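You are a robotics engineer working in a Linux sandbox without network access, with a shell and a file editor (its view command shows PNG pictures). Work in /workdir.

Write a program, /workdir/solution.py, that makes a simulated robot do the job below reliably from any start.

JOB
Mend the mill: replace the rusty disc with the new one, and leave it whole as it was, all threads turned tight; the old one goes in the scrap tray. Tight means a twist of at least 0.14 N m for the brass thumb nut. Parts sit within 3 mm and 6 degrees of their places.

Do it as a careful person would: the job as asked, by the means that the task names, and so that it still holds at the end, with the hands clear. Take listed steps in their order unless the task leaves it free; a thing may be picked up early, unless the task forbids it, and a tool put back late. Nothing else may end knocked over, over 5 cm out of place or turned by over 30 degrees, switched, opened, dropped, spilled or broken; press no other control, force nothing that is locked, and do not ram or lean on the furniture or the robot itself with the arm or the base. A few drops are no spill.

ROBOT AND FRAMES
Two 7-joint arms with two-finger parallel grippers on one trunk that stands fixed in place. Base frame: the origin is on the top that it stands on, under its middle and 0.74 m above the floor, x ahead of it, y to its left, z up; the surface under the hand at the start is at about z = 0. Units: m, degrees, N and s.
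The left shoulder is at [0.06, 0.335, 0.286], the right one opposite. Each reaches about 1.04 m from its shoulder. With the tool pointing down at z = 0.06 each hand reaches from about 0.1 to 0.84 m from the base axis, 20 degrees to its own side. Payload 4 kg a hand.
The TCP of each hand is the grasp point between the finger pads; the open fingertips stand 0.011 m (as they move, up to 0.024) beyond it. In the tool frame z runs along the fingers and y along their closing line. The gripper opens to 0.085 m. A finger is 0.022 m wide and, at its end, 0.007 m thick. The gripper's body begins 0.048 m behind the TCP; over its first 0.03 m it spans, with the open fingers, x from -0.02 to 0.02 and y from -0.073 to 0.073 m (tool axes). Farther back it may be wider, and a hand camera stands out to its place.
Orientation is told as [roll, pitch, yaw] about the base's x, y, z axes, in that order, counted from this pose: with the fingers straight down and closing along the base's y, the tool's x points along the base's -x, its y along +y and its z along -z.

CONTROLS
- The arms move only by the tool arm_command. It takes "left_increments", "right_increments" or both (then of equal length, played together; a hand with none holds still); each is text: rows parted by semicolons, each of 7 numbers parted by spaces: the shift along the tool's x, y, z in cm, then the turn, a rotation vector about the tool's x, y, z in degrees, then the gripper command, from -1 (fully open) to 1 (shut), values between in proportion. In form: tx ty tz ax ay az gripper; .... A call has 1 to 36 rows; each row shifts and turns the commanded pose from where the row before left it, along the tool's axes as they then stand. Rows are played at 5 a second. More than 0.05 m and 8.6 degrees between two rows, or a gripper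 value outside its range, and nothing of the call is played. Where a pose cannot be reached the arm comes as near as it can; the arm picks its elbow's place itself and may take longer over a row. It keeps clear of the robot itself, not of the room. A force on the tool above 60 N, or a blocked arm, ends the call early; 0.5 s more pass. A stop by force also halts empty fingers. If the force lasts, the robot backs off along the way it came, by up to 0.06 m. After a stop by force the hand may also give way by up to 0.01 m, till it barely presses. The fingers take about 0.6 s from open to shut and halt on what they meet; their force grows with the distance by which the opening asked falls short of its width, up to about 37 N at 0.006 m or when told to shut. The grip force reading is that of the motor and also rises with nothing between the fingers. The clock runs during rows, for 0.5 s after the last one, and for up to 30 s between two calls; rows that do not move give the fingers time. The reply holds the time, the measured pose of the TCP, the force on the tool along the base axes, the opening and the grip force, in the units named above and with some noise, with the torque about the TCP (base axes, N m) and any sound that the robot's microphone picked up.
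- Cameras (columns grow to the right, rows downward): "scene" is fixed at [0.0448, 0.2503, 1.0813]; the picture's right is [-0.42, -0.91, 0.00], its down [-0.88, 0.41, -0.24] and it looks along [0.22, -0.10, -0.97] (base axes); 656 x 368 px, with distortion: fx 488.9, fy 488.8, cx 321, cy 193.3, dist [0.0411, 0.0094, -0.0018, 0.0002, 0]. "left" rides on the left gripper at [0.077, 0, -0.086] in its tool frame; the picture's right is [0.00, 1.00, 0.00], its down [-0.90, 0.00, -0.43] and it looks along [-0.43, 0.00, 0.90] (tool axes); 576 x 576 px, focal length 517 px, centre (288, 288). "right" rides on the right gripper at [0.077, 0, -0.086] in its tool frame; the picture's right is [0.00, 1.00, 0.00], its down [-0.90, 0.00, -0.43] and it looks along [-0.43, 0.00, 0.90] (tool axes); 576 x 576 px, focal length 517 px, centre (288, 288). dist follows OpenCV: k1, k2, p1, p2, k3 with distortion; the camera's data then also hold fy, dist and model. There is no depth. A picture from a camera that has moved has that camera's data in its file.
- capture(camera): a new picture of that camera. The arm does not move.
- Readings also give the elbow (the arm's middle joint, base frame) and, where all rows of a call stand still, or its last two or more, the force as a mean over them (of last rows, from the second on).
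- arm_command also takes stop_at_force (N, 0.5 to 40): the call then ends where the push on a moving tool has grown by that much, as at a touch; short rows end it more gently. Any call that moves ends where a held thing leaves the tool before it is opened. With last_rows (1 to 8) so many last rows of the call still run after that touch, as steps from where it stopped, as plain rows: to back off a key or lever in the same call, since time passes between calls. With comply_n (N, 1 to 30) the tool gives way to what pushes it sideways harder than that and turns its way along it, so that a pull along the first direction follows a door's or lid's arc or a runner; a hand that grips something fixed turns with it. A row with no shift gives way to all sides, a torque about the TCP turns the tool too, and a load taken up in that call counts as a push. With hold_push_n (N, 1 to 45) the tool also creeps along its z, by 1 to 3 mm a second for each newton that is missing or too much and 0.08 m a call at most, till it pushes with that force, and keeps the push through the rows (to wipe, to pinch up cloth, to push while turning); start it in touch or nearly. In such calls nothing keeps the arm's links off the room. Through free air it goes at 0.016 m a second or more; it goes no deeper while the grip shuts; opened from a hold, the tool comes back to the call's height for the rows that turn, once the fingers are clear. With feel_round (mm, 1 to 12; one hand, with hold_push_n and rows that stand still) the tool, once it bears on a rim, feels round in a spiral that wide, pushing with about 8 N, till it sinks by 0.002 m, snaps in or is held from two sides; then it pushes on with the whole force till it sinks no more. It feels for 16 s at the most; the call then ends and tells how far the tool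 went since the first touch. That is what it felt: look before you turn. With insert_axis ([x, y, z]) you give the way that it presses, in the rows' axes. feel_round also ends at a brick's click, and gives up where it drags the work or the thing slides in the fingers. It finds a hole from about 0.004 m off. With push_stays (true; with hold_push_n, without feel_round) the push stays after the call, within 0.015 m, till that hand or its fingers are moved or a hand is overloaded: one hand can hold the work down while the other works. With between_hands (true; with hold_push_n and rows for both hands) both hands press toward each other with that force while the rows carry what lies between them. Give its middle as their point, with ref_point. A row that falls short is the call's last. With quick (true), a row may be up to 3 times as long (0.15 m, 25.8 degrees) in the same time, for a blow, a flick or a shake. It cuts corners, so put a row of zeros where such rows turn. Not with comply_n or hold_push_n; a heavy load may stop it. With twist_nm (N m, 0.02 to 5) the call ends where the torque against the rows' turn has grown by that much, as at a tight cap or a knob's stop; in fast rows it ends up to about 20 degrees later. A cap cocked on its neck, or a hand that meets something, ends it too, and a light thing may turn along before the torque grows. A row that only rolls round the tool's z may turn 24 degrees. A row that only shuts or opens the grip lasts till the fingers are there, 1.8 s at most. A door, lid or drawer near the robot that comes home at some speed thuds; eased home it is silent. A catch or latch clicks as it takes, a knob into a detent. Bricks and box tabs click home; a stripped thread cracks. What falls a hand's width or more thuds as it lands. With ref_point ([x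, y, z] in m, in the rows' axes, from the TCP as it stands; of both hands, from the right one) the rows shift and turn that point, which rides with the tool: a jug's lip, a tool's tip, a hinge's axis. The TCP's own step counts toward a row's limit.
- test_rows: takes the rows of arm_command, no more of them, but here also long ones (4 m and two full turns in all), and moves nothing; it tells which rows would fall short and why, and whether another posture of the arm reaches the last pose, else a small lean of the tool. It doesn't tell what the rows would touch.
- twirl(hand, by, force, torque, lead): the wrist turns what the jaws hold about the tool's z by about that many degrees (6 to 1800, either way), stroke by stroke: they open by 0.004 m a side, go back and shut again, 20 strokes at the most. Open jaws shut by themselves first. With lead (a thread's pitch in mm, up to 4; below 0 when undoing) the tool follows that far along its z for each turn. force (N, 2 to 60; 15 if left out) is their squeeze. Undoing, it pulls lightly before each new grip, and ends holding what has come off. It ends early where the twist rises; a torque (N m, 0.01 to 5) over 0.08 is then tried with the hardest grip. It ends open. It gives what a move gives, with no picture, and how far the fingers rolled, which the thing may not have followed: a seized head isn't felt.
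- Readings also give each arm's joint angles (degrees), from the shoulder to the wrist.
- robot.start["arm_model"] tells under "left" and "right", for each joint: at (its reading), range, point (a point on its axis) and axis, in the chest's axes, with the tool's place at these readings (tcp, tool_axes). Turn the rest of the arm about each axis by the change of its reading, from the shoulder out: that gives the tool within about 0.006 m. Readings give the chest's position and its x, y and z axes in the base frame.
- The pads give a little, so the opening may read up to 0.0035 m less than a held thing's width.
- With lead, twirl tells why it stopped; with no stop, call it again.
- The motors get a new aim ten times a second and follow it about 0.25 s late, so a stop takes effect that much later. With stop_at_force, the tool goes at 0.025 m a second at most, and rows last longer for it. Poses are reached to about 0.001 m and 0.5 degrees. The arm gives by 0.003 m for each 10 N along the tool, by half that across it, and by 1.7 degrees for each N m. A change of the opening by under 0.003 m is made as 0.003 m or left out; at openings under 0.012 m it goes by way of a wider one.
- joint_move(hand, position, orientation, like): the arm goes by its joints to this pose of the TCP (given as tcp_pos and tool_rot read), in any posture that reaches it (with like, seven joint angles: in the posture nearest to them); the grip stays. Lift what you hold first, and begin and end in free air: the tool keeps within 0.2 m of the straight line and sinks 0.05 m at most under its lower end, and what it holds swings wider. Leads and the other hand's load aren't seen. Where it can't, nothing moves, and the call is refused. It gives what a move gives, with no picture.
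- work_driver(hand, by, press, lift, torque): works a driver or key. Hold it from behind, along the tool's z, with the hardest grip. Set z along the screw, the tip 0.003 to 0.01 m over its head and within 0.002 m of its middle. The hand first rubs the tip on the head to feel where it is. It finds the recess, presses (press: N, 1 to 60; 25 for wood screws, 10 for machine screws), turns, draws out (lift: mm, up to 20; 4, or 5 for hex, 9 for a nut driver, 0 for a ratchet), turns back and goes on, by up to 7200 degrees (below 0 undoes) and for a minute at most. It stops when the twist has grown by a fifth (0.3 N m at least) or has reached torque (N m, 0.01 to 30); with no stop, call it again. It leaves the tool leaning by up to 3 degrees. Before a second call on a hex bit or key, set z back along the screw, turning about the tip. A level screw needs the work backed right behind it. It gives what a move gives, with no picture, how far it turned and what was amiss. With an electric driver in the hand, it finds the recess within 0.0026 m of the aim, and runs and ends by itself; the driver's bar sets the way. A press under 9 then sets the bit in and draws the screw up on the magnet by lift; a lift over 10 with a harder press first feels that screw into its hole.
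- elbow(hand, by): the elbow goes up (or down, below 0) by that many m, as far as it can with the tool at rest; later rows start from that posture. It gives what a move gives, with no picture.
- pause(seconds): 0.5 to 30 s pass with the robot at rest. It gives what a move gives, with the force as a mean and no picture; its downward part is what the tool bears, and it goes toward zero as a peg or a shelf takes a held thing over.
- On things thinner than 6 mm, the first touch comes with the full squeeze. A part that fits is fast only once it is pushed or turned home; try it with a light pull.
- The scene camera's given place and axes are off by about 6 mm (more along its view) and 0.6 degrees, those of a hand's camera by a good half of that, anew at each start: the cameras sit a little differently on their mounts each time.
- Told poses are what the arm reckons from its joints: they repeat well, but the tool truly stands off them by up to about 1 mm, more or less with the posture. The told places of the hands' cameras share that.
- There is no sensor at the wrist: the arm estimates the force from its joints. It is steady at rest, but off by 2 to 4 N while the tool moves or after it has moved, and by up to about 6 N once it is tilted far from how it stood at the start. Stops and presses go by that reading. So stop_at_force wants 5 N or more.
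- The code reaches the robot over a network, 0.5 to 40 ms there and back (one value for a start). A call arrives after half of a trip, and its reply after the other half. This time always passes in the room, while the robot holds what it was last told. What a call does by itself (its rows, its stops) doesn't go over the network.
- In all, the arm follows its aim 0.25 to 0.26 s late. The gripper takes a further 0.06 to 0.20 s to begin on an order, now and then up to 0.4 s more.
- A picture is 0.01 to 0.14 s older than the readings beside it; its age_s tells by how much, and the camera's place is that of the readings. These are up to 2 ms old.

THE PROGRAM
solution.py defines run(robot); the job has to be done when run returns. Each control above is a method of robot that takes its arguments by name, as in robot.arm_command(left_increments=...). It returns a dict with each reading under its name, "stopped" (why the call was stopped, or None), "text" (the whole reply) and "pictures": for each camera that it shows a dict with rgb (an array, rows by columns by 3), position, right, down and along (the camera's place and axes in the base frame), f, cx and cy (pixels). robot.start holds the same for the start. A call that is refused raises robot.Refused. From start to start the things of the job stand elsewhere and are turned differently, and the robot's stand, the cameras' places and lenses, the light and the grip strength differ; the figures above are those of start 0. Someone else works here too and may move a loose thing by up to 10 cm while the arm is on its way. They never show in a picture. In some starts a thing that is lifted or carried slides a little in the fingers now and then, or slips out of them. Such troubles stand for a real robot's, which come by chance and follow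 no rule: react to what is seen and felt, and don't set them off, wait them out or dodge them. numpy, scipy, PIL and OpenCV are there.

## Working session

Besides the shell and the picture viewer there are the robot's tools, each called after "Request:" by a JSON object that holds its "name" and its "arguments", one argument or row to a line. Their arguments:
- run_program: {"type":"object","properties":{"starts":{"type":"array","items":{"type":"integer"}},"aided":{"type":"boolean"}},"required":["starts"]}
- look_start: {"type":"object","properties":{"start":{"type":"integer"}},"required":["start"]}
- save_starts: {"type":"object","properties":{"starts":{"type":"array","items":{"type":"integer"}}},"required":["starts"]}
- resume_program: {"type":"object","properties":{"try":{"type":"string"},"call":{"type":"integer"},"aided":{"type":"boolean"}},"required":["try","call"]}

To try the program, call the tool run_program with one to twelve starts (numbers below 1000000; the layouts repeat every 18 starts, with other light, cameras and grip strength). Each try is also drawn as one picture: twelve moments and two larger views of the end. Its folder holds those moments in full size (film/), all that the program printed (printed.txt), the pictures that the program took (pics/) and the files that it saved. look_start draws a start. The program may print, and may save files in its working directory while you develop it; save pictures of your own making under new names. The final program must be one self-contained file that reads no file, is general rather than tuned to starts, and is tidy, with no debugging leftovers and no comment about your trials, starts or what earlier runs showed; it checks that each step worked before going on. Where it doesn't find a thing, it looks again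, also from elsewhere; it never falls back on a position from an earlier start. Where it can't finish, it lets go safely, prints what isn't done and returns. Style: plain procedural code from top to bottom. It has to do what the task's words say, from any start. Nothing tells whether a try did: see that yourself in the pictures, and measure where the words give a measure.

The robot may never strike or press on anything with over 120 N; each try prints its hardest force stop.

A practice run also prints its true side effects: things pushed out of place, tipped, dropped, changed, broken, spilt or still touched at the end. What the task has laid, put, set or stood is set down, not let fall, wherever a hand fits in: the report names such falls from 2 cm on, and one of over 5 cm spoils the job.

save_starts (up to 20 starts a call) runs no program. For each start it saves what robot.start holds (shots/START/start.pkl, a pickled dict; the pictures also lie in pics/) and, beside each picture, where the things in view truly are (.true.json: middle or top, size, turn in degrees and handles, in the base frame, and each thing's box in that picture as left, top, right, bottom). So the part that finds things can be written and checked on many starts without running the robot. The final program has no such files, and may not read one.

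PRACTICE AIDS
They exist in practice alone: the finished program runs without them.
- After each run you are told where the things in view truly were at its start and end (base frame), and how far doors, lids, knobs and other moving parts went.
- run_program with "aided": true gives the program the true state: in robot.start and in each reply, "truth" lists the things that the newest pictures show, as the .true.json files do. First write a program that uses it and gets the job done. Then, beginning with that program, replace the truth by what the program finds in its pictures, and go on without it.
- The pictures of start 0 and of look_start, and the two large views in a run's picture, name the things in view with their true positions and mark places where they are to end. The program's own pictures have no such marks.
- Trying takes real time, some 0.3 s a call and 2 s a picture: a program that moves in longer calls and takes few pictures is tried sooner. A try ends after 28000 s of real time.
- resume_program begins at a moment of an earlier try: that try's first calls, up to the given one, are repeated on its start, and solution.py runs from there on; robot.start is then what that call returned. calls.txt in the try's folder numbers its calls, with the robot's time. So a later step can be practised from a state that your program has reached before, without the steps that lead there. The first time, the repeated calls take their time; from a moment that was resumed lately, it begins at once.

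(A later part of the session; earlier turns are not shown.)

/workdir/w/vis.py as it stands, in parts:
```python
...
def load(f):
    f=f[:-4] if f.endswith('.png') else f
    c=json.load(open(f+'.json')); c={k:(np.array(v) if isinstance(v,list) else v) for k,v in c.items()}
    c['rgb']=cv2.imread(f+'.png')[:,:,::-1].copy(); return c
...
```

```bash
cd /workdir; for f in e5 e7 e8 e9 e11; do echo "#### $f"; cat w/$f.py; done; cat w/mont.py
```

```text
#### e5
NUT,BOWL,CRANK,OLD,NEW='brass thumb nut','food mill bowl','mill crank','rusty disc','new disc'
def run(robot):
    begin(robot)
    for t in robot.start['truth']:
        if 'centre' in t: T[t['name']]=t
    h='right'
    move('left',[0.3,0.6,0.3],-90)
    n=xy(NUT); mid=az(h,n)-180
    move(h,P(n,0.22),mid-120,(0,0),w=0.044); truth(h)
    move(h,P(n,0.136),step=0.015); truth(h,[NUT,BOWL])
    z=0.136
    for k in range(9):
        jaws(h,0.02,None); z+=0.00125*240/360
        move(h,P(n,z),mid+120,astep=12,tag='turn'); truth(h,[NUT,BOWL])
        if k==8: break
        jaws(h,0.042,None); move(h,None,mid-120,astep=24,tag=None)
    up(h,0.015,step=0.003); truth(h,[NUT,BOWL])
    up(h,0.05); truth(h,[NUT,BOWL])
    spot=np.array([0.17,0.03])
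    move(h,P(spot,0.2),az(h,spot)-180); move(h,P(spot,0.05)); truth(h,[NUT])
    move(h,P(spot,0.02),stop_at_force=6,step=0.002); truth(h,[NUT])
    jaws(h,0.05); up(h,0.1); truth(h,[NUT])
    move(h,[0.3,-0.15,0.3])
    h='left'; n=xy(OLD); cy=T[CRANK]['yaw']
    move(h,P(n,0.22),cy-180,(0,0),w=0.044); truth(h,[CRANK,OLD])
    move(h,P(n,0.11),step=0.015); truth(h,[CRANK,OLD])
    jaws(h,0.015); truth(h,[CRANK,OLD])
    up(h,0.07,step=0.008); truth(h,[CRANK,OLD,BOWL])
    peg=xy('crank rest')
    move(h,P(peg,0.19),-180,step=0.025); truth(h,[CRANK])
    move(h,P(peg,0.125),step=0.02); truth(h,[CRANK])
    move(h,P(peg,0.06),stop_at_force=6,step=0.004); truth(h,[CRANK,'crank rest'])
    jaws(h,0.044); truth(h,[CRANK]); up(h,0.11); truth(h,[CRANK])
    move(h,[0.3,0.55,0.3])
    h='right'
    move(h,P(n,0.22),mid,(0,0),w=0.04); truth(h,[OLD])
    move(h,P(n,0.10),step=0.015); truth(h,[OLD])
    jaws(h,0.008); up(h,0.085,step=0.008); truth(h,[OLD,BOWL])
    tray=xy('scrap tray')
    move(h,P(tray,0.18),az(h,tray)-180,step=0.025); truth(h,[OLD]); move(h,P(tray,0.07))
    move(h,P(tray,0.04),stop_at_force=6,step=0.003); jaws(h,0.04); up(h,0.1); truth(h,[OLD])
    move(h,P(n,0.25),mid); truth(h,[BOWL]);  move(h,P(n,0.17)); truth(h,[BOWL]); move(h,P(n,0.25))
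#### e7
NUT,BOWL,CRANK,OLD,NEW='brass thumb nut','food mill bowl','mill crank','rusty disc','new disc'
def run(robot):
    begin(robot); h='right'; show(h)
    truth('scene'); truth(h)
    T['crank rest']={'centre':[0.32,0.495,0]}; T['scrap tray']={'centre':[0.31,-0.18,0]}; T[NEW]={'centre':[0.348,0.004,0]}
    p,y,t=S['aim'][h]
    up(h,0.0012); move(h,None,y+25); up(h,0.008,step=0.002); truth(h,[NUT,BOWL])
    if T[BOWL]['foot_top_z'][0]>0.002: return
    n=xy(OLD); mid=az(h,n)-180
    exact(h,P(n,0.21),mid,(0,0)); truth(h,[NUT,BOWL])
    spot=np.array([0.17,0.05])
    move(h,P(spot,0.2),az(h,spot)-180); move(h,P(spot,0.045)); truth(h,[NUT])
    move(h,P(spot,0.02),stop_at_force=6,step=0.002); truth(h,[NUT])
    jaws(h,0.05); up(h,0.1); truth(h,[NUT])
    move(h,[0.3,-0.15,0.3])
    h='left'; n=xy(OLD); cy=T[CRANK]['yaw']
    exact(h,P(n,0.22),cy,(0,0),w=0.044); truth(h,[CRANK,OLD])
    exact(h,P(n,0.11),step=0.015); truth(h,[CRANK,OLD])
    jaws(h,0.015); truth(h,[CRANK,OLD])
    up(h,0.07,step=0.008); truth(h,[CRANK,OLD,BOWL])
    peg=xy('crank rest')
    exact(h,P(peg,0.19),-180,step=0.025); truth(h,[CRANK])
    exact(h,P(peg,0.125),step=0.02); truth(h,[CRANK])
    move(h,P(peg,0.06),stop_at_force=6,step=0.004); truth(h,[CRANK,'crank rest'])
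    jaws(h,0.044); truth(h,[CRANK]); up(h,0.11); truth(h,[CRANK])
    move(h,[0.3,0.55,0.3])
    h='right'
    exact(h,P(n,0.22),mid,(0,0),w=0.04); truth(h,[OLD])
    exact(h,P(n,0.10),step=0.015); truth(h,[OLD])
    jaws(h,0.008); up(h,0.085,step=0.008); truth(h,[OLD,BOWL])
    tray=xy('scrap tray')
    move(h,P(tray,0.18),az(h,tray)-180,step=0.025); truth(h,[OLD]); move(h,P(tray,0.07))
    move(h,P(tray,0.04),stop_at_force=6,step=0.003); jaws(h,0.04); up(h,0.1); truth(h,[OLD])
    move(h,P(n,0.25),mid); truth(h,[BOWL]);  move(h,P(n,0.17)); truth(h,[BOWL]); move(h,P(n,0.25))
    d=xy(NEW)
    exact(h,P(d,0.18),az(h,d)-120); truth(h,[NEW]); exact(h,P(d,0.05),step=0.02); truth(h,[NEW]); jaws(h,0.008)
    up(h,0.14,step=0.02); truth(h,[NEW])
    exact(h,P(n,0.19),mid,step=0.025); truth(h,[NEW,BOWL])
    exact(h,P(n,0.173),step=0.01); truth(h,[NEW])
    move(h,P(n,0.09),stop_at_force=6,step=0.003); truth(h,[NEW,BOWL])
    if pose(h)[0][2]>0.11: return
    jaws(h,0.04); truth(h,[NEW]); up(h,0.11); truth(h,[NEW,BOWL])
    n=xy(NEW)
    move(h,[0.3,-0.15,0.3])
    h='left'
    exact(h,P(peg,0.18),-180); exact(h,P(peg,0.069),step=0.02); jaws(h,0.015); truth(h,[CRANK]); up(h,0.12,step=0.01)
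    exact(h,P(n,0.19),T[BOWL]['yaw'],step=0.025); truth(h,[CRANK,BOWL])
    exact(h,P(n,0.165),step=0.01); truth(h,[CRANK])
    move(h,P(n,0.10),stop_at_force=6,step=0.003); truth(h,[CRANK,BOWL])
    if pose(h)[0][2]>0.115: return
    jaws(h,0.044); up(h,0.11); truth(h,[CRANK,BOWL,NEW]); move(h,[0.3,0.55,0.3])
    n=xy(NEW); h='right'; s=xy(NUT)
    exact(h,P(s,0.15),az(h,s)-180,w=0.05); truth(h,[NUT]); exact(h,P(s,0.029),step=0.02); jaws(h,0.02); up(h,0.17,step=0.02); truth(h,[NUT])
    exact(h,P(n,0.2),mid+120,step=0.025); truth(h,[NUT]); exact(h,P(n,0.153),step=0.01); truth(h,[NUT,BOWL])
#### e8
NUT,BOWL,CRANK,OLD,NEW='brass thumb nut','food mill bowl','mill crank','rusty disc','new disc'
def run(robot):
    begin(robot); h='left'; show(h)
    T[NUT]={'centre':[0.171,0.049,0]}
    n=np.array([0.265,0.232])
    for a in (3,-3,0):
        move(h,None,None,(a,0)); truth(h,[CRANK])
    move(h,P(n,0.152),step=0.004)
    play(h,[[0]*6+[S['jaw'][h]]]*3,hold_push_n=8,feel_round=4); sync(h); show(h,'feel'); truth(h,[CRANK,BOWL])
    move(h,P(pose(h)[0],0.10),stop_at_force=6,step=0.003); truth(h,[CRANK,BOWL])
    if pose(h)[0][2]>0.115: return
    jaws(h,0.044); up(h,0.11); truth(h,[CRANK,BOWL,NEW]); move(h,[0.3,0.55,0.3])
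    n=xy(NEW); h='right'; s=xy(NUT); mid=az(h,n)-180
    move(h,P(s,0.15),az(h,s)-180,(0,0),w=0.05); truth(h,[NUT]); move(h,P(s,0.029),step=0.02); jaws(h,0.02); up(h,0.17,step=0.02); truth(h,[NUT])
    move(h,P(n,0.2),mid+120,step=0.025); truth(h,[NUT]); move(h,P(n,0.153),step=0.01); truth(h,[NUT,BOWL])
    move(h,P(n,0.135),stop_at_force=5,step=0.001); truth(h,[NUT,BOWL])
    play(h,[[0]*6+[S['jaw'][h]]]*3,hold_push_n=6,feel_round=3); sync(h); show(h,'feel'); truth(h,[NUT,BOWL])
    up(h,-0.0008,yaw=mid-120); truth(h,[NUT,BOWL])
#### e9
NUT,BOWL,CRANK,OLD,NEW='brass thumb nut','food mill bowl','mill crank','rusty disc','new disc'
def run(robot):
    begin(robot); h='right'; show(h)
    p,y,t=S['aim'][h]; n=np.array([0.262,0.223]); z=0.1415
    for k in range(7):
        jaws(h,0.042,None); move(h,None,y+240,astep=24,tag=None); jaws(h,0.02,None)
        z-=0.00125*240/360
        move(h,P(n,z),y,(0,0),astep=12,tag='turn')
        if k>4: truth(h,[NUT,BOWL])
    jaws(h,0.042,None); move(h,None,y+120,astep=24,tag=None); truth(h,[NUT,BOWL,CRANK])
    S['r']=robot.twirl(hand=h,by=480,lead=1.25,torque=0.2); show(h,'twirl'); truth(h,[NUT,BOWL,CRANK])
    S['r']=robot.twirl(hand=h,by=60,lead=1.25,torque=0.2); show(h,'twirl'); truth(h,[NUT,BOWL,CRANK])
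    S['r']=robot.twirl(hand=h,by=60,lead=1.25,torque=0.3); show(h,'twirl'); truth(h,[NUT,BOWL,CRANK])
#### e11
NUT,BOWL,CRANK,OLD,NEW='brass thumb nut','food mill bowl','mill crank','rusty disc','new disc'
def watch(cam,tag):
    old={k:v for k,v in T.items()}; truth(cam)
    for k,v in T.items():
        if k in old and np.linalg.norm(np.subtract(v['centre'],old[k]['centre']))>0.004 and k!=NEW: print('MOVED',tag,S['r']['t'],k,old[k]['centre'],old[k]['yaw'],'->',v['centre'],v['yaw'])
    if NEW in T:
        v=T[NEW]; print(tag,S['r']['t'],'disc',v['centre'],v['yaw'],v['tilt'],'rel',np.round(np.array(v['centre'])-pose('right')[0],4),'w',S['r']['right_grip_width'])
def run(robot):
    begin(robot); h='right'
    for t in robot.start['truth']:
        if 'centre' in t: T[t['name']]=t
    move('left',[0.3,0.6,0.3],-90,tag=None)
    d0=xy(NEW)
    if d0[0]>0.6: return
    for k in range(3):
        d=xy(NEW); y=az(h,d)-150
        move(h,P(d,0.2),y,(0,0),w=0.04,tag=None); watch(h,'over')
        d=xy(NEW); move(h,P(d,0.2),tag=None)
        move(h,P(d,0.05),step=0.03,tag=None); watch(h,'at')
        if np.linalg.norm(d-xy(NEW))>0.005 or T[NEW]['tilt']>10: up(h,0.15,tag=None); continue
        jaws(h,0.008,None)
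        for q,z in ((d,0.2),(d+[0,-0.12],0.2),(d,0.2),(d,0.06)):
            r=move(h,P(q,z),step=0.025,tag=None)
            if r['stopped']: show(h,'STOPPED'); break
        watch(h,'carried')
        if not r['stopped']: move(h,P(d,0.04),stop_at_force=6,step=0.004,tag=None)
        jaws(h,0.04,None); move(h,P(pose(h)[0],0.2),tag=None); watch('scene','end')
import sys
from PIL import Image, ImageDraw
out=sys.argv[1]; cols=int(sys.argv[2]); sc=float(sys.argv[3]); fs=sys.argv[4:]
ims=[Image.open(f).convert('RGB') for f in fs]
w=int(max(i.width for i in ims)*sc); h=int(max(i.height for i in ims)*sc)
M=Image.new('RGB',(w*cols,h*((len(ims)+cols-1)//cols)))
for k,(i,f) in enumerate(zip(ims,fs)):
    i=i.resize((int(i.width*sc),int(i.height*sc)),Image.LANCZOS); ImageDraw.Draw(i).text((3,3),f[-40:],fill=(255,0,255))
    M.paste(i,((k%cols)*w,(k//cols)*h))
M.save(out)
```

View /workdir/w/sheet0.png

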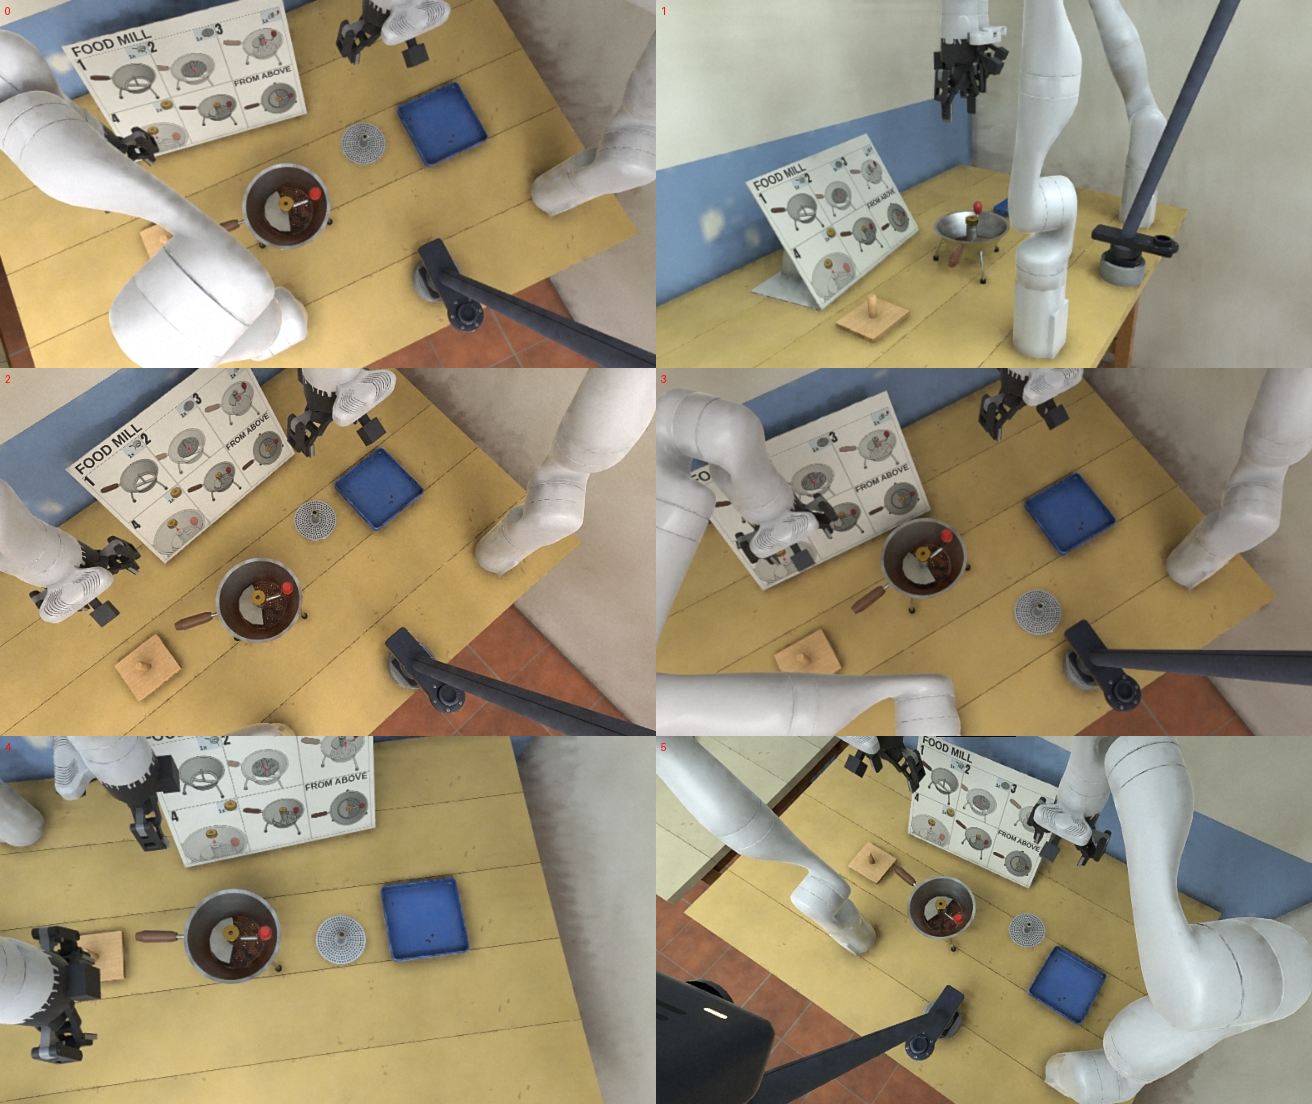

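```bash
cd /workdir; ls runs/003_start0/pics | head -100 | tr '\n' ' '; echo; ls runs/009_start0/pics | grep png | tr '\n' ' '; echo; cat shots/0/pics/000_scene.true.json | head -80; cat shots/0/pics/000_scene.json; cat shots/0/pics/000_left.json
```

```text
000_left.json 000_left.png 000_right.json 000_right.png 000_scene.json 000_scene.png 003_left.json 003_left.png 006_left.json 006_left.png 008_left.json 008_left.png 010_left.json 010_left.png 013_left.json 013_left.png 015_left.json 015_left.png 017_left.json 017_left.png 020_left.json 020_left.png 022_left.json 022_left.png 026_left.json 026_left.png 028_left.json 028_left.png 031_left.json 031_left.png 033_right.json 033_right.png 035_right.json 035_right.png 038_right.json 038_right.png 
067_scene.png 068_right.png 072_right.png 076_right.png 079_right.png 082_right.png 085_right.png 090_left.png 093_left.png 095_left.png 098_left.png 102_left.png 105_left.png 108_left.png 110_left.png 112_left.png 118_right.png 122_right.png 125_right.png 128_right.png 133_right.png 135_right.png 138_right.png 142_right.png 145_right.png 149_right.png 153_right.png 155_right.png 158_right.png 160_right.png 162_right.png 170_left.png 175_left.png 179_left.png 182_left.png 
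{"time_s": 0.0, "things": [{"name": "food mill bowl", "centre": [0.274, 0.275, 0.059], "size": [0.27, 0.189, 0.118], "yaw": -95.0, "tilt": 0, "foot_top_z": [0.0, 0.118], "box": [220, 163, 333, 250]}, {"name": "new disc", "centre": [0.348, 0.004, 0.025], "size": [0.105, 0.105, 0.05], "yaw": 13.0, "tilt": 0, "foot_top_z": [0.0, 0.05], "box": [341, 123, 386, 165]}, {"name": "mill crank", "centre": [0.264, 0.218, 0.098], "size": [0.124, 0.097, 0.086], "yaw": -95.0, "tilt": 2, "foot_top_z": [0.053, 0.143], "box": [265, 187, 321, 231]}, {"name": "brass thumb nut", "centre": [0.265, 0.231, 0.116], "size": [0.03, 0.03, 0.018], "yaw": -95.0, "tilt": 0, "foot_top_z": [0.107, 0.125], "box": [278, 196, 294, 212]}, {"name": "rusty disc", "centre": [0.265, 0.231, 0.075], "size": [0.105, 0.105, 0.05], "yaw": -95.0, "tilt": 0, "foot_top_z": [0.05, 0.1], "box": [264, 187, 312, 235]}, {"name": "scrap tray", "top": [0.31, -0.18, 0.004], "size": [0.148, 0.148], "yaw": -90.0}, {"name": "crank rest", "centre": [0.32, 0.495, 0.03], "size": [0.11, 0.1, 0.06], "yaw": -90.0, "tilt": 0, "foot_top_z": [0.0, 0.06], "box": [140, 224, 173, 258]}, {"name": "leaflet", "centre": [0.596, 0.288, 0.133], "size": [0.42, 0.193, 0.265], "yaw": -98.0, "tilt": 0, "foot_top_z": [0.0, 0.265], "box": [60, -3, 307, 162]}, {"name": "scrap tray", "centre": [0.31, -0.18, 0.011], "size": [0.16, 0.16, 0.022], "yaw": -90.0, "tilt": 0, "foot_top_z": [0.0, 0.022], "box": [397, 82, 488, 168]}]}{"position": [0.0448, 0.2503, 1.0813], "right": [-0.4197, -0.9076, 0.0], "down": [-0.8816, 0.4077, -0.2378], "along": [0.2158, -0.0998, -0.9713], "f": 488.9, "cx": 321.0, "cy": 193.3, "fy": 488.8, "dist": [0.0411, 0.0094, -0.0018, 0.0002, 0], "model": "radial", "age_s": 0.052}{"position": [0.3034, 0.4517, 0.4192], "right": [0.0019, 1.0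, -0.0005], "down": [0.9032, -0.0015, 0.4293], "along": [0.4293, -0.0013, -0.9032], "f": 516.7, "cx": 288.0, "cy": 288.0, "age_s": 0.038}
```

```bash
cd /workdir; python3 w/mont.py w/a.png 4 0.75 runs/003_start0/pics/0{08,10,13,15,17,20,22,26,28,31}_left.png runs/003_start0/pics/0{33,38}_right.png; python3 w/mont.py w/b.png 4 0.75 runs/009_start0/pics/{072_right,076_right,082_right,085_right,090_left,093_left,098_left,102_left,105_left,112_left,118_right,122_right}.png;  python3 w/mont.py w/c.png 4 0.75 runs/009_start0/pics/{125_right,133_right,135_right,138_right,145_right,149_right,153_right,155_right,162_right,170_left,175_left,182_left}.png
```

```text
(no output)
```

View /workdir/w/a.png

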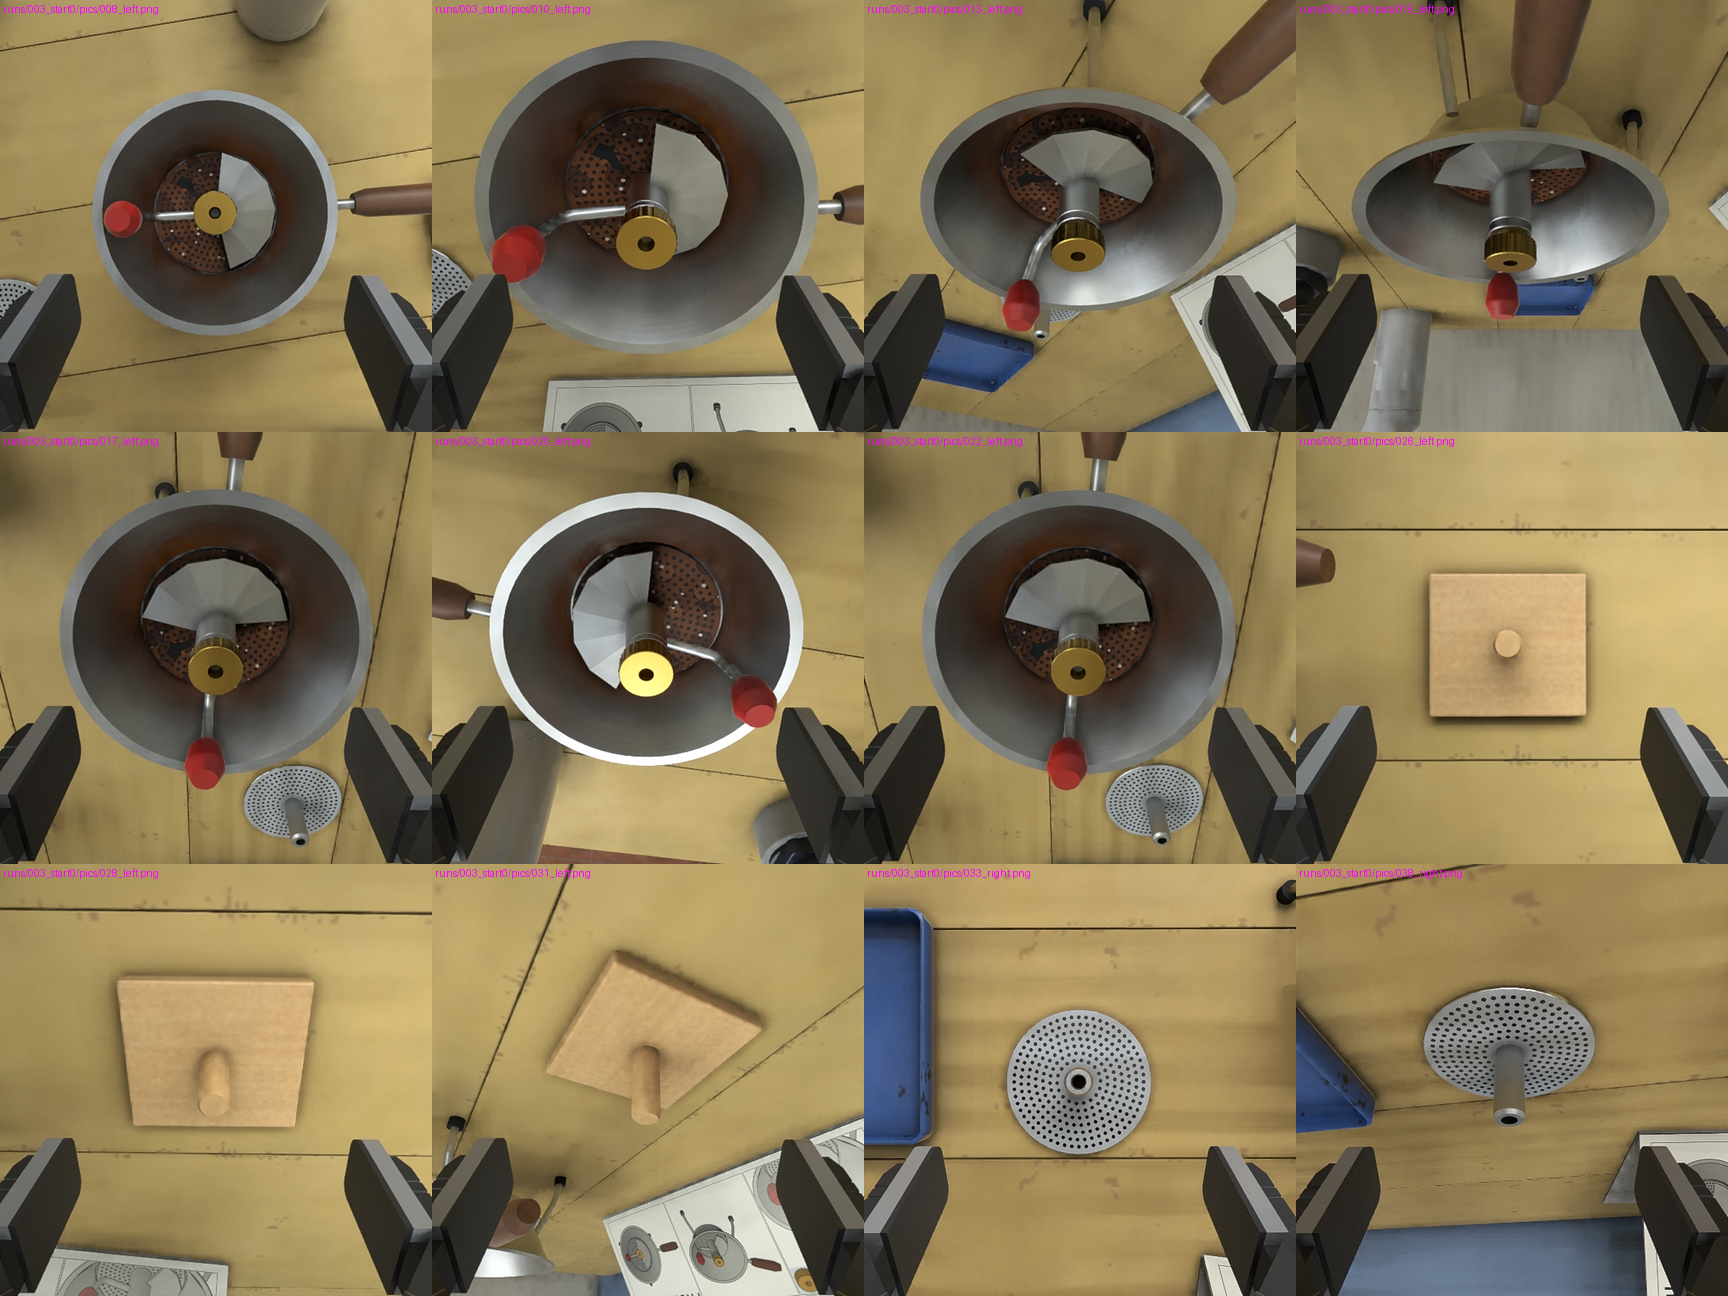

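View /workdir/w/b.png

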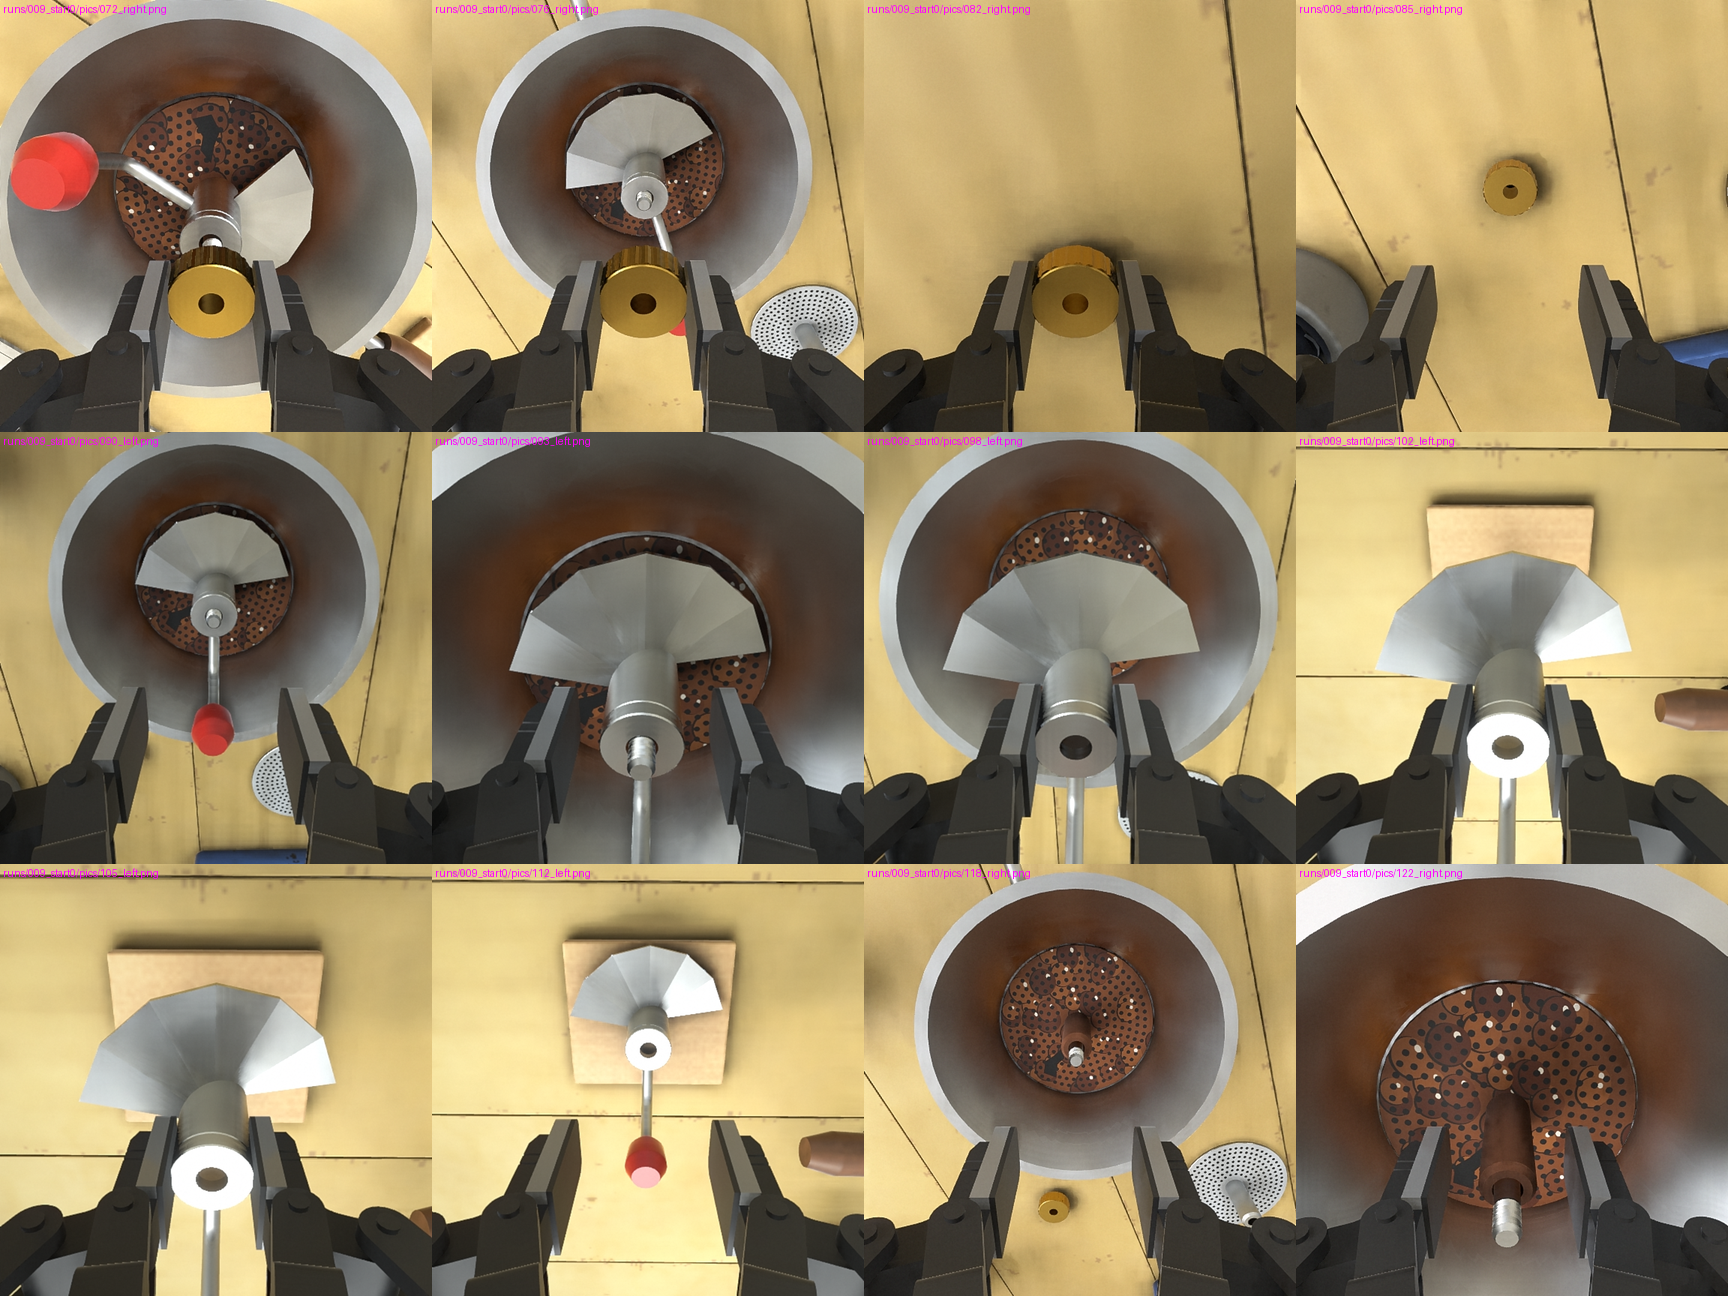

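View /workdir/w/c.png

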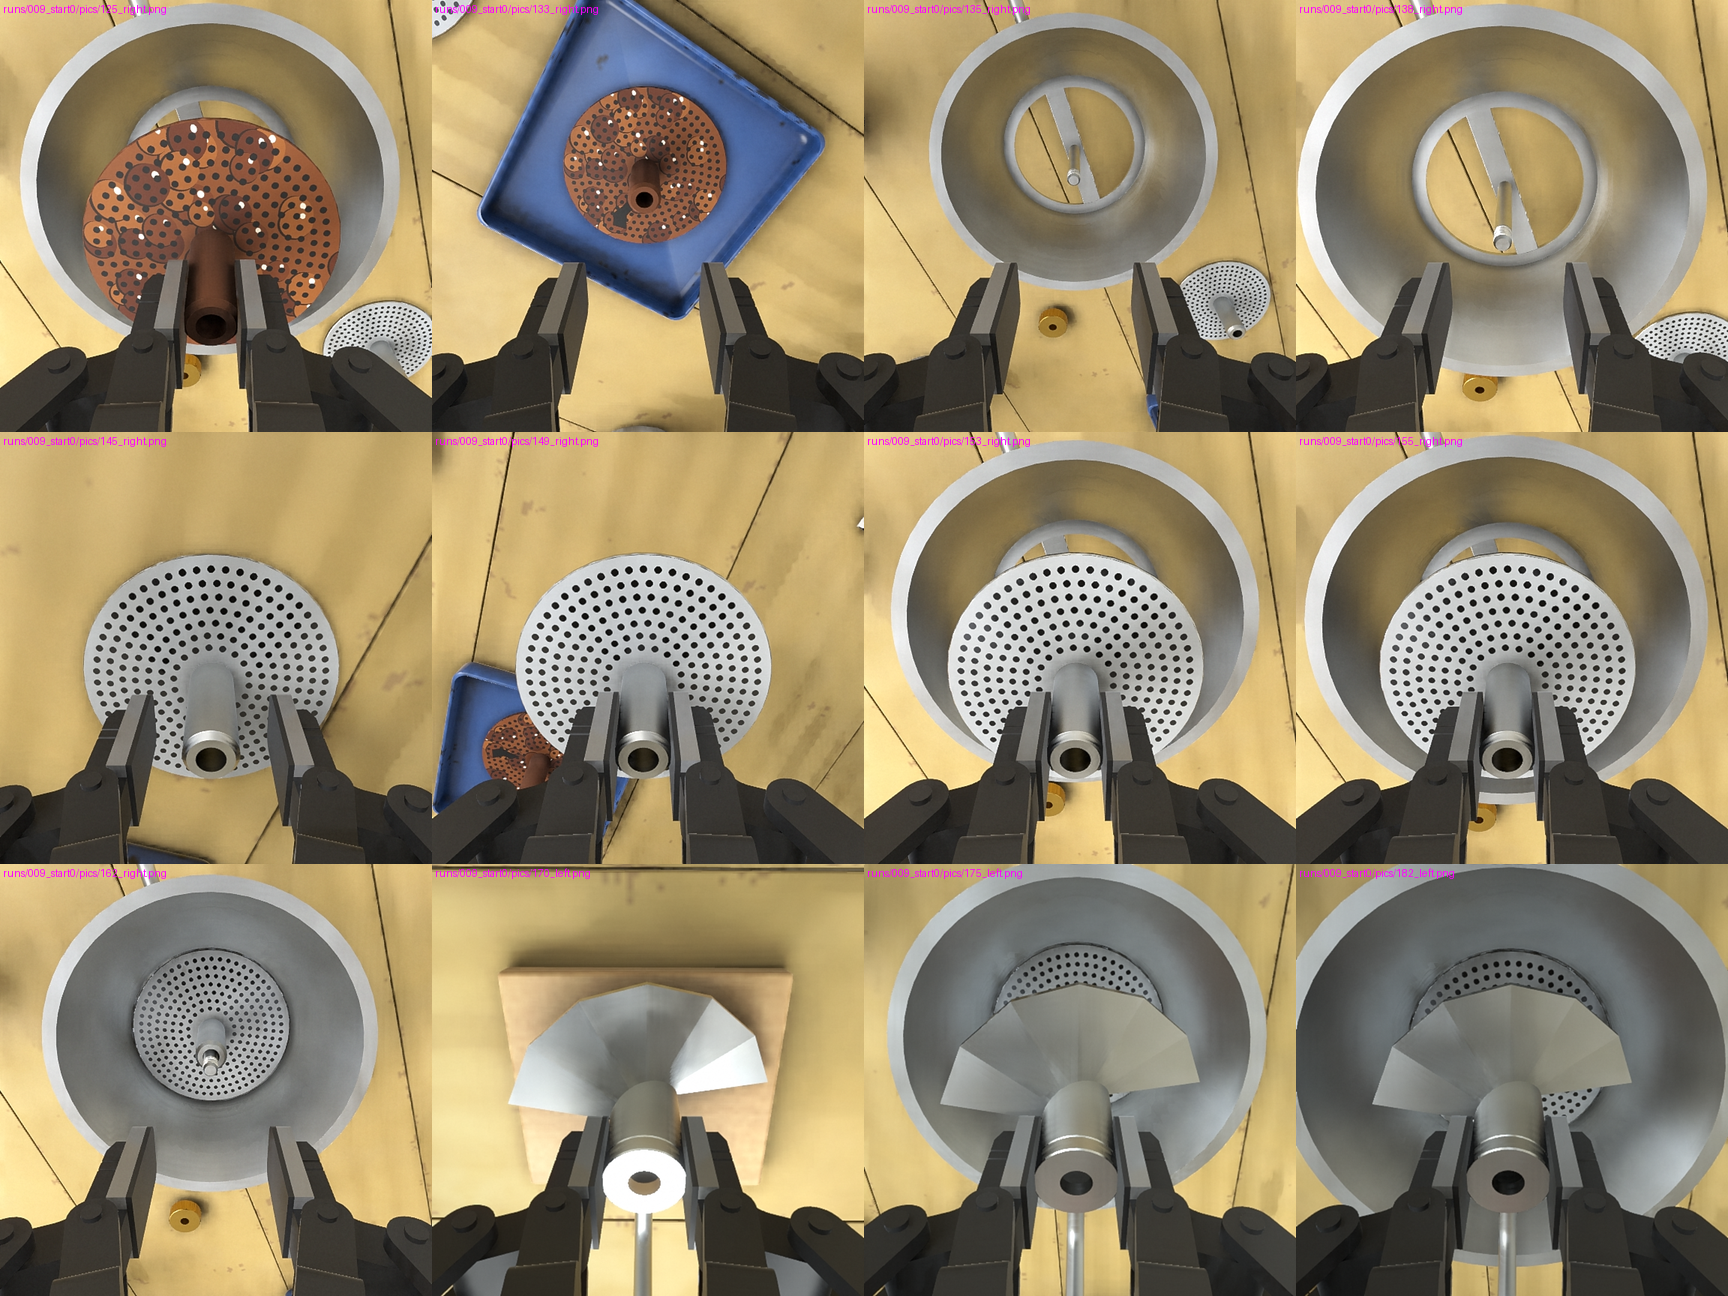

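```bash
cd /workdir; python3 - <<'E'
import json,pickle,numpy as np
for s in range(18):
    T={}
    for c in ('scene','left','right'):
        for t in json.load(open(f'shots/{s}/pics/000_{c}.true.json'))['things']:
            if 'centre' in t: T[t['name']]=t
    st=pickle.load(open(f'shots/{s}/start.pkl','rb'))
    f=lambda n:(str(np.round(T[n]['centre'][:2],3))+'%5d'%T[n]['yaw']) if n in T else '---'
    print(s,'mill',f('rusty disc'),'crk',T['mill crank']['yaw'],'new',f('new disc'),'tray',f('scrap tray'),'rest',f('crank rest'),'leaf',f('leaflet'),'L',np.round(st['left_tcp_pos'],2),'R',np.round(st['right_tcp_pos'],2),np.round(st['pictures']['scene']['position'],2),round(st['pictures']['scene']['f']),round(st['pictures']['left']['f']))
print(st.keys()); print(st['arm_model']['left']); print({k:v for k,v in st['pictures']['left'].items() if k!='rgb'})
E
grep -h STOP runs/013_*/printed.txt | cut -c1-260
```

```text
0 mill [0.265 0.231]  -95 crk -95.0 new [0.348 0.004]   13 tray [ 0.31 -0.18]  -90 rest [0.32  0.495]  -90 leaf [0.596 0.288]  -98 L [0.38 0.45 0.33] R [ 0.38 -0.01  0.39] [0.04 0.25 1.08] 489 517
1 mill [0.327 0.141]  -71 crk -71.0 new [ 0.4  -0.06]  152 tray [ 0.36 -0.23]  -90 rest --- leaf [0.613 0.285]  -81 L [0.32 0.2  0.39] R [ 0.45 -0.07  0.38] [-0.27  1.07  0.62] 508 517
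2 mill [0.307 0.166] -112 crk -112.0 new [ 0.401 -0.061]  -90 tray [ 0.36 -0.23]  -90 rest [0.37  0.445]  -90 leaf [0.654 0.079]  -86 L [0.42 0.34 0.33] R [ 0.37 -0.08  0.41] [0.07 0.17 1.03] 450 517
3 mill [0.359 0.181]  -82 crk -82.0 new [0.152 0.019]  -60 tray [ 0.31 -0.18]  -90 rest [0.32  0.495]  -90 leaf [0.603 0.297]  -93 L [0.4  0.37 0.32] R [ 0.37 -0.04  0.39] [-0.04  0.3   1.1 ] 508 517
4 mill [0.495 0.005]   -8 crk -8.0 new [ 0.703 -0.008]  106 tray --- rest [0.205 0.02 ]    0 leaf [0.597 0.307]    5 L [0.44 0.14 0.34] R [ 0.35 -0.13  0.41] [ 0.62 -0.23  1.03] 508 517
5 mill [0.235 0.157] -100 crk -100.0 new [ 0.34 -0.06]   -1 tray [ 0.26 -0.23]  -90 rest [0.27  0.445]  -90 leaf [0.53 0.22]  -84 L [0.34 0.31 0.39] R [ 0.37 -0.06  0.4 ] [-0.04 -0.13  1.03] 375 517
6 mill [0.237 0.177]  -86 crk -86.0 new [ 0.299 -0.001]  -80 tray [ 0.31 -0.18]  -90 rest [0.32  0.495]  -90 leaf [0.496 0.151]  -84 L [0.4  0.48 0.32] R [ 0.37 -0.03  0.34] [-0.13  0.12  1.06] 508 517
7 mill [0.327 0.275]  -96 crk -96.0 new [0.356 0.058]   34 tray [ 0.31 -0.13]  -90 rest [0.32  0.545]  -90 leaf [0.606 0.294]  -92 L [0.38 0.5  0.35] R [0.46 0.02 0.37] [-0.01  0.04  1.02] 435 517
8 mill [0.289 0.176]  -98 crk -98.0 new [ 0.374 -0.02 ] -126 tray [ 0.36 -0.23]  -90 rest [0.37  0.445]  -90 leaf [0.586 0.105]  -95 L [0.37 0.27 0.38] R [ 0.46 -0.03  0.37] [-0.05 -0.06  1.02] 508 517
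9 mill [0.323 0.161] -103 crk -103.0 new [ 0.24  -0.025]   88 tray [ 0.31 -0.18]  -90 rest [0.32  0.495]  -90 leaf [0.603 0.151]  -97 L [0.49 0.4  0.31] R [ 0.37 -0.04  0.39] [-0.04 -0.07  1.01] 414 517
10 mill [0.262 0.148] -112 crk -112.0 new [ 0.412 -0.065]  106 tray [ 0.36 -0.23]  -90 rest [0.37  0.445]  -90 leaf [0.615 0.058]  -88 L [0.37 0.27 0.32] R [ 0.46 -0.06  0.37] [0.   0.19 1.02] 461 517
11 mill [0.273 0.249] -123 crk -123.0 new [0.301 0.039]  -87 tray [ 0.31 -0.13]  -90 rest [0.32  0.545]  -90 leaf [0.591 0.22 ]  -94 L [0.39 0.5  0.37] R [0.38 0.02 0.38] [0.03 0.06 1.05] 434 517
12 mill [0.306 0.167]  -64 crk -64.0 new [ 0.26  -0.045] -106 tray [ 0.36 -0.23]  -90 rest [0.37  0.445]  -90 leaf [0.638 0.179]  -91 L [0.36 0.28 0.35] R [ 0.37 -0.05  0.41] [-0.02 -0.01  1.04] 488 517
13 mill [0.27  0.177]  -81 crk -81.0 new [ 0.313 -0.035]  -82 tray [ 0.26 -0.23]  -90 rest [0.27  0.445]  -90 leaf [0.53  0.176]  -94 L [0.5  0.51 0.31] R [ 0.37 -0.05  0.33] [-0.08  0.01  1.08] 508 517
14 mill [0.266 0.169] -120 crk -120.0 new [ 0.276 -0.048]   85 tray [ 0.36 -0.23]  -90 rest [0.37  0.445]  -90 leaf [0.655 0.178]  -96 L [0.47 0.38 0.36] R [ 0.37 -0.05  0.33] [ 0.06 -0.1   1.06] 352 517
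15 mill [0.35 0.22] -105 crk -105.0 new [0.377 0.016] -125 tray [ 0.36 -0.18]  -90 rest [0.37  0.495]  -90 leaf --- L [0.33 0.32 0.42] R [ 0.38 -0.03  0.32] [0.05 0.03 1.05] 498 517
16 mill [0.355 0.172]  -76 crk -76.0 new [ 0.28  -0.048]   71 tray --- rest [0.37  0.445]  -90 leaf [0.623 0.103]  -88 L [0.37 0.27 0.37] R [ 0.37 -0.03  0.41] [-0.03 -0.11  1.02] 501 517
17 mill [0.288 0.156] -129 crk -129.0 new [ 0.214 -0.067]  -13 tray [ 0.36 -0.23]  -90 rest --- leaf [0.635 0.251]  -80 L [0.31 0.21 0.4 ] R [ 0.37 -0.08  0.4 ] [ 0.11 -0.1   1.09] 354 517
dict_keys(['stopped', 'text', 't', 'left_tcp_pos', 'left_tool_rot', 'left_contact_force', 'left_torque', 'left_grip_width', 'left_grip_force', 'left_joint angles', 'left_elbow', 'right_tcp_pos', 'right_tool_rot', 'right_contact_force', 'right_torque', 'right_grip_width', 'right_grip_force', 'right_joint angles', 'right_elbow', 'chest position', 'chest axes', 'pictures', 'arm_model'])
{'at': [37.41, -4.62, 10.59, 94.13, 0.84, 90.39, 153.09], 'range': [[-175.0, 175.0], [-126.0, 126.0], [-175.0, 175.0], [2.0, 145.0], [-175.0, 175.0], [-117.0, 117.0], [-175.0, 175.0]], 'point': [[0.06, 0.33, -0.1283], [0.0633, 0.3343, 0.0], [0.0537, 0.3496, 0.2097], [0.0373, 0.3542, 0.4195], [0.2204, 0.2544, 0.4211], [0.3148, 0.2064, 0.4219], [0.3148, 0.2062, 0.2544]], 'axis': [[0.0, 0.0, -1.0], [0.6075, 0.7943, 0.0], [-0.064, 0.0489, 0.9968], [0.4517, 0.8921, -0.0148], [0.8922, -0.4516, 0.0072], [0.4516, 0.8922, -0.0002], [0.0003, -0.0003, -1.0]], 'slides': [False, False, False, False, False, False, False], 'tcp': [0.3149, 0.2062, 0.1124], 'tool_axes': [[-1.0, -0.0012, -0.0003], [-0.0012, 1.0, -0.0003], [0.0003, -0.0003, -1.0]]}
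{'position': array([0.238 , 0.2059, 0.4836]), 'right': array([-0.0024,  1.    , -0.0012]), 'down': array([0.903 , 0.0027, 0.4298]), 'along': array([ 0.4298, -0.    , -0.903 ]), 'f': 516.7, 'cx': 288.0, 'cy': 288.0, 'age_s': 0.049}
STOPPED r t 27.5 [0.3006, -0.0805, 0.2006] [0.0, 0.2, -92.7] F [-1.1, 0.9, 0.4] T -0.18 w 0.0076 0.1 q [59, 12, 17, 114, -4, 53, 46] STOP ['heard: thud', 'stopped in row 5 (right hand): the held thing left the tool; the commanded pose is now the measured one']
STOPPED r t 30.5 [0.3491, -0.0785, 0.1373] [-0.1, 0.1, -108.5] F [0.5, 1.3, -0.3] T -0.15 w 0.008 0.1 q [45, 22, 6, 113, -3, 44, 34] STOP ['stopped in row 4 (right hand): the held thing left the tool; the commanded pose is now the measured one']
STOPPED r t 15.9 [0.3398, -0.0606, 0.1753] [0.0, 0.0, -105.5] F [0.8, 0.3, -1.1] T 0.09 w 0.0087 0.0 q [53, 19, 12, 109, -5, 51, 36] STOP ['stopped in row 6 (right hand): the held thing left the tool; the commanded pose is now the measured one']
STOPPED r t 15.4 [0.3738, -0.0202, 0.1305] [0.0, 0.1, -104.8] F [-0.1, -1.1, -0.9] T -0.02 w 0.0076 0.1 q [51, 29, 9, 102, -6, 48, 36] STOP ['stopped in row 4 (right hand): the held thing left the tool; the commanded pose is now the measured one']
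```

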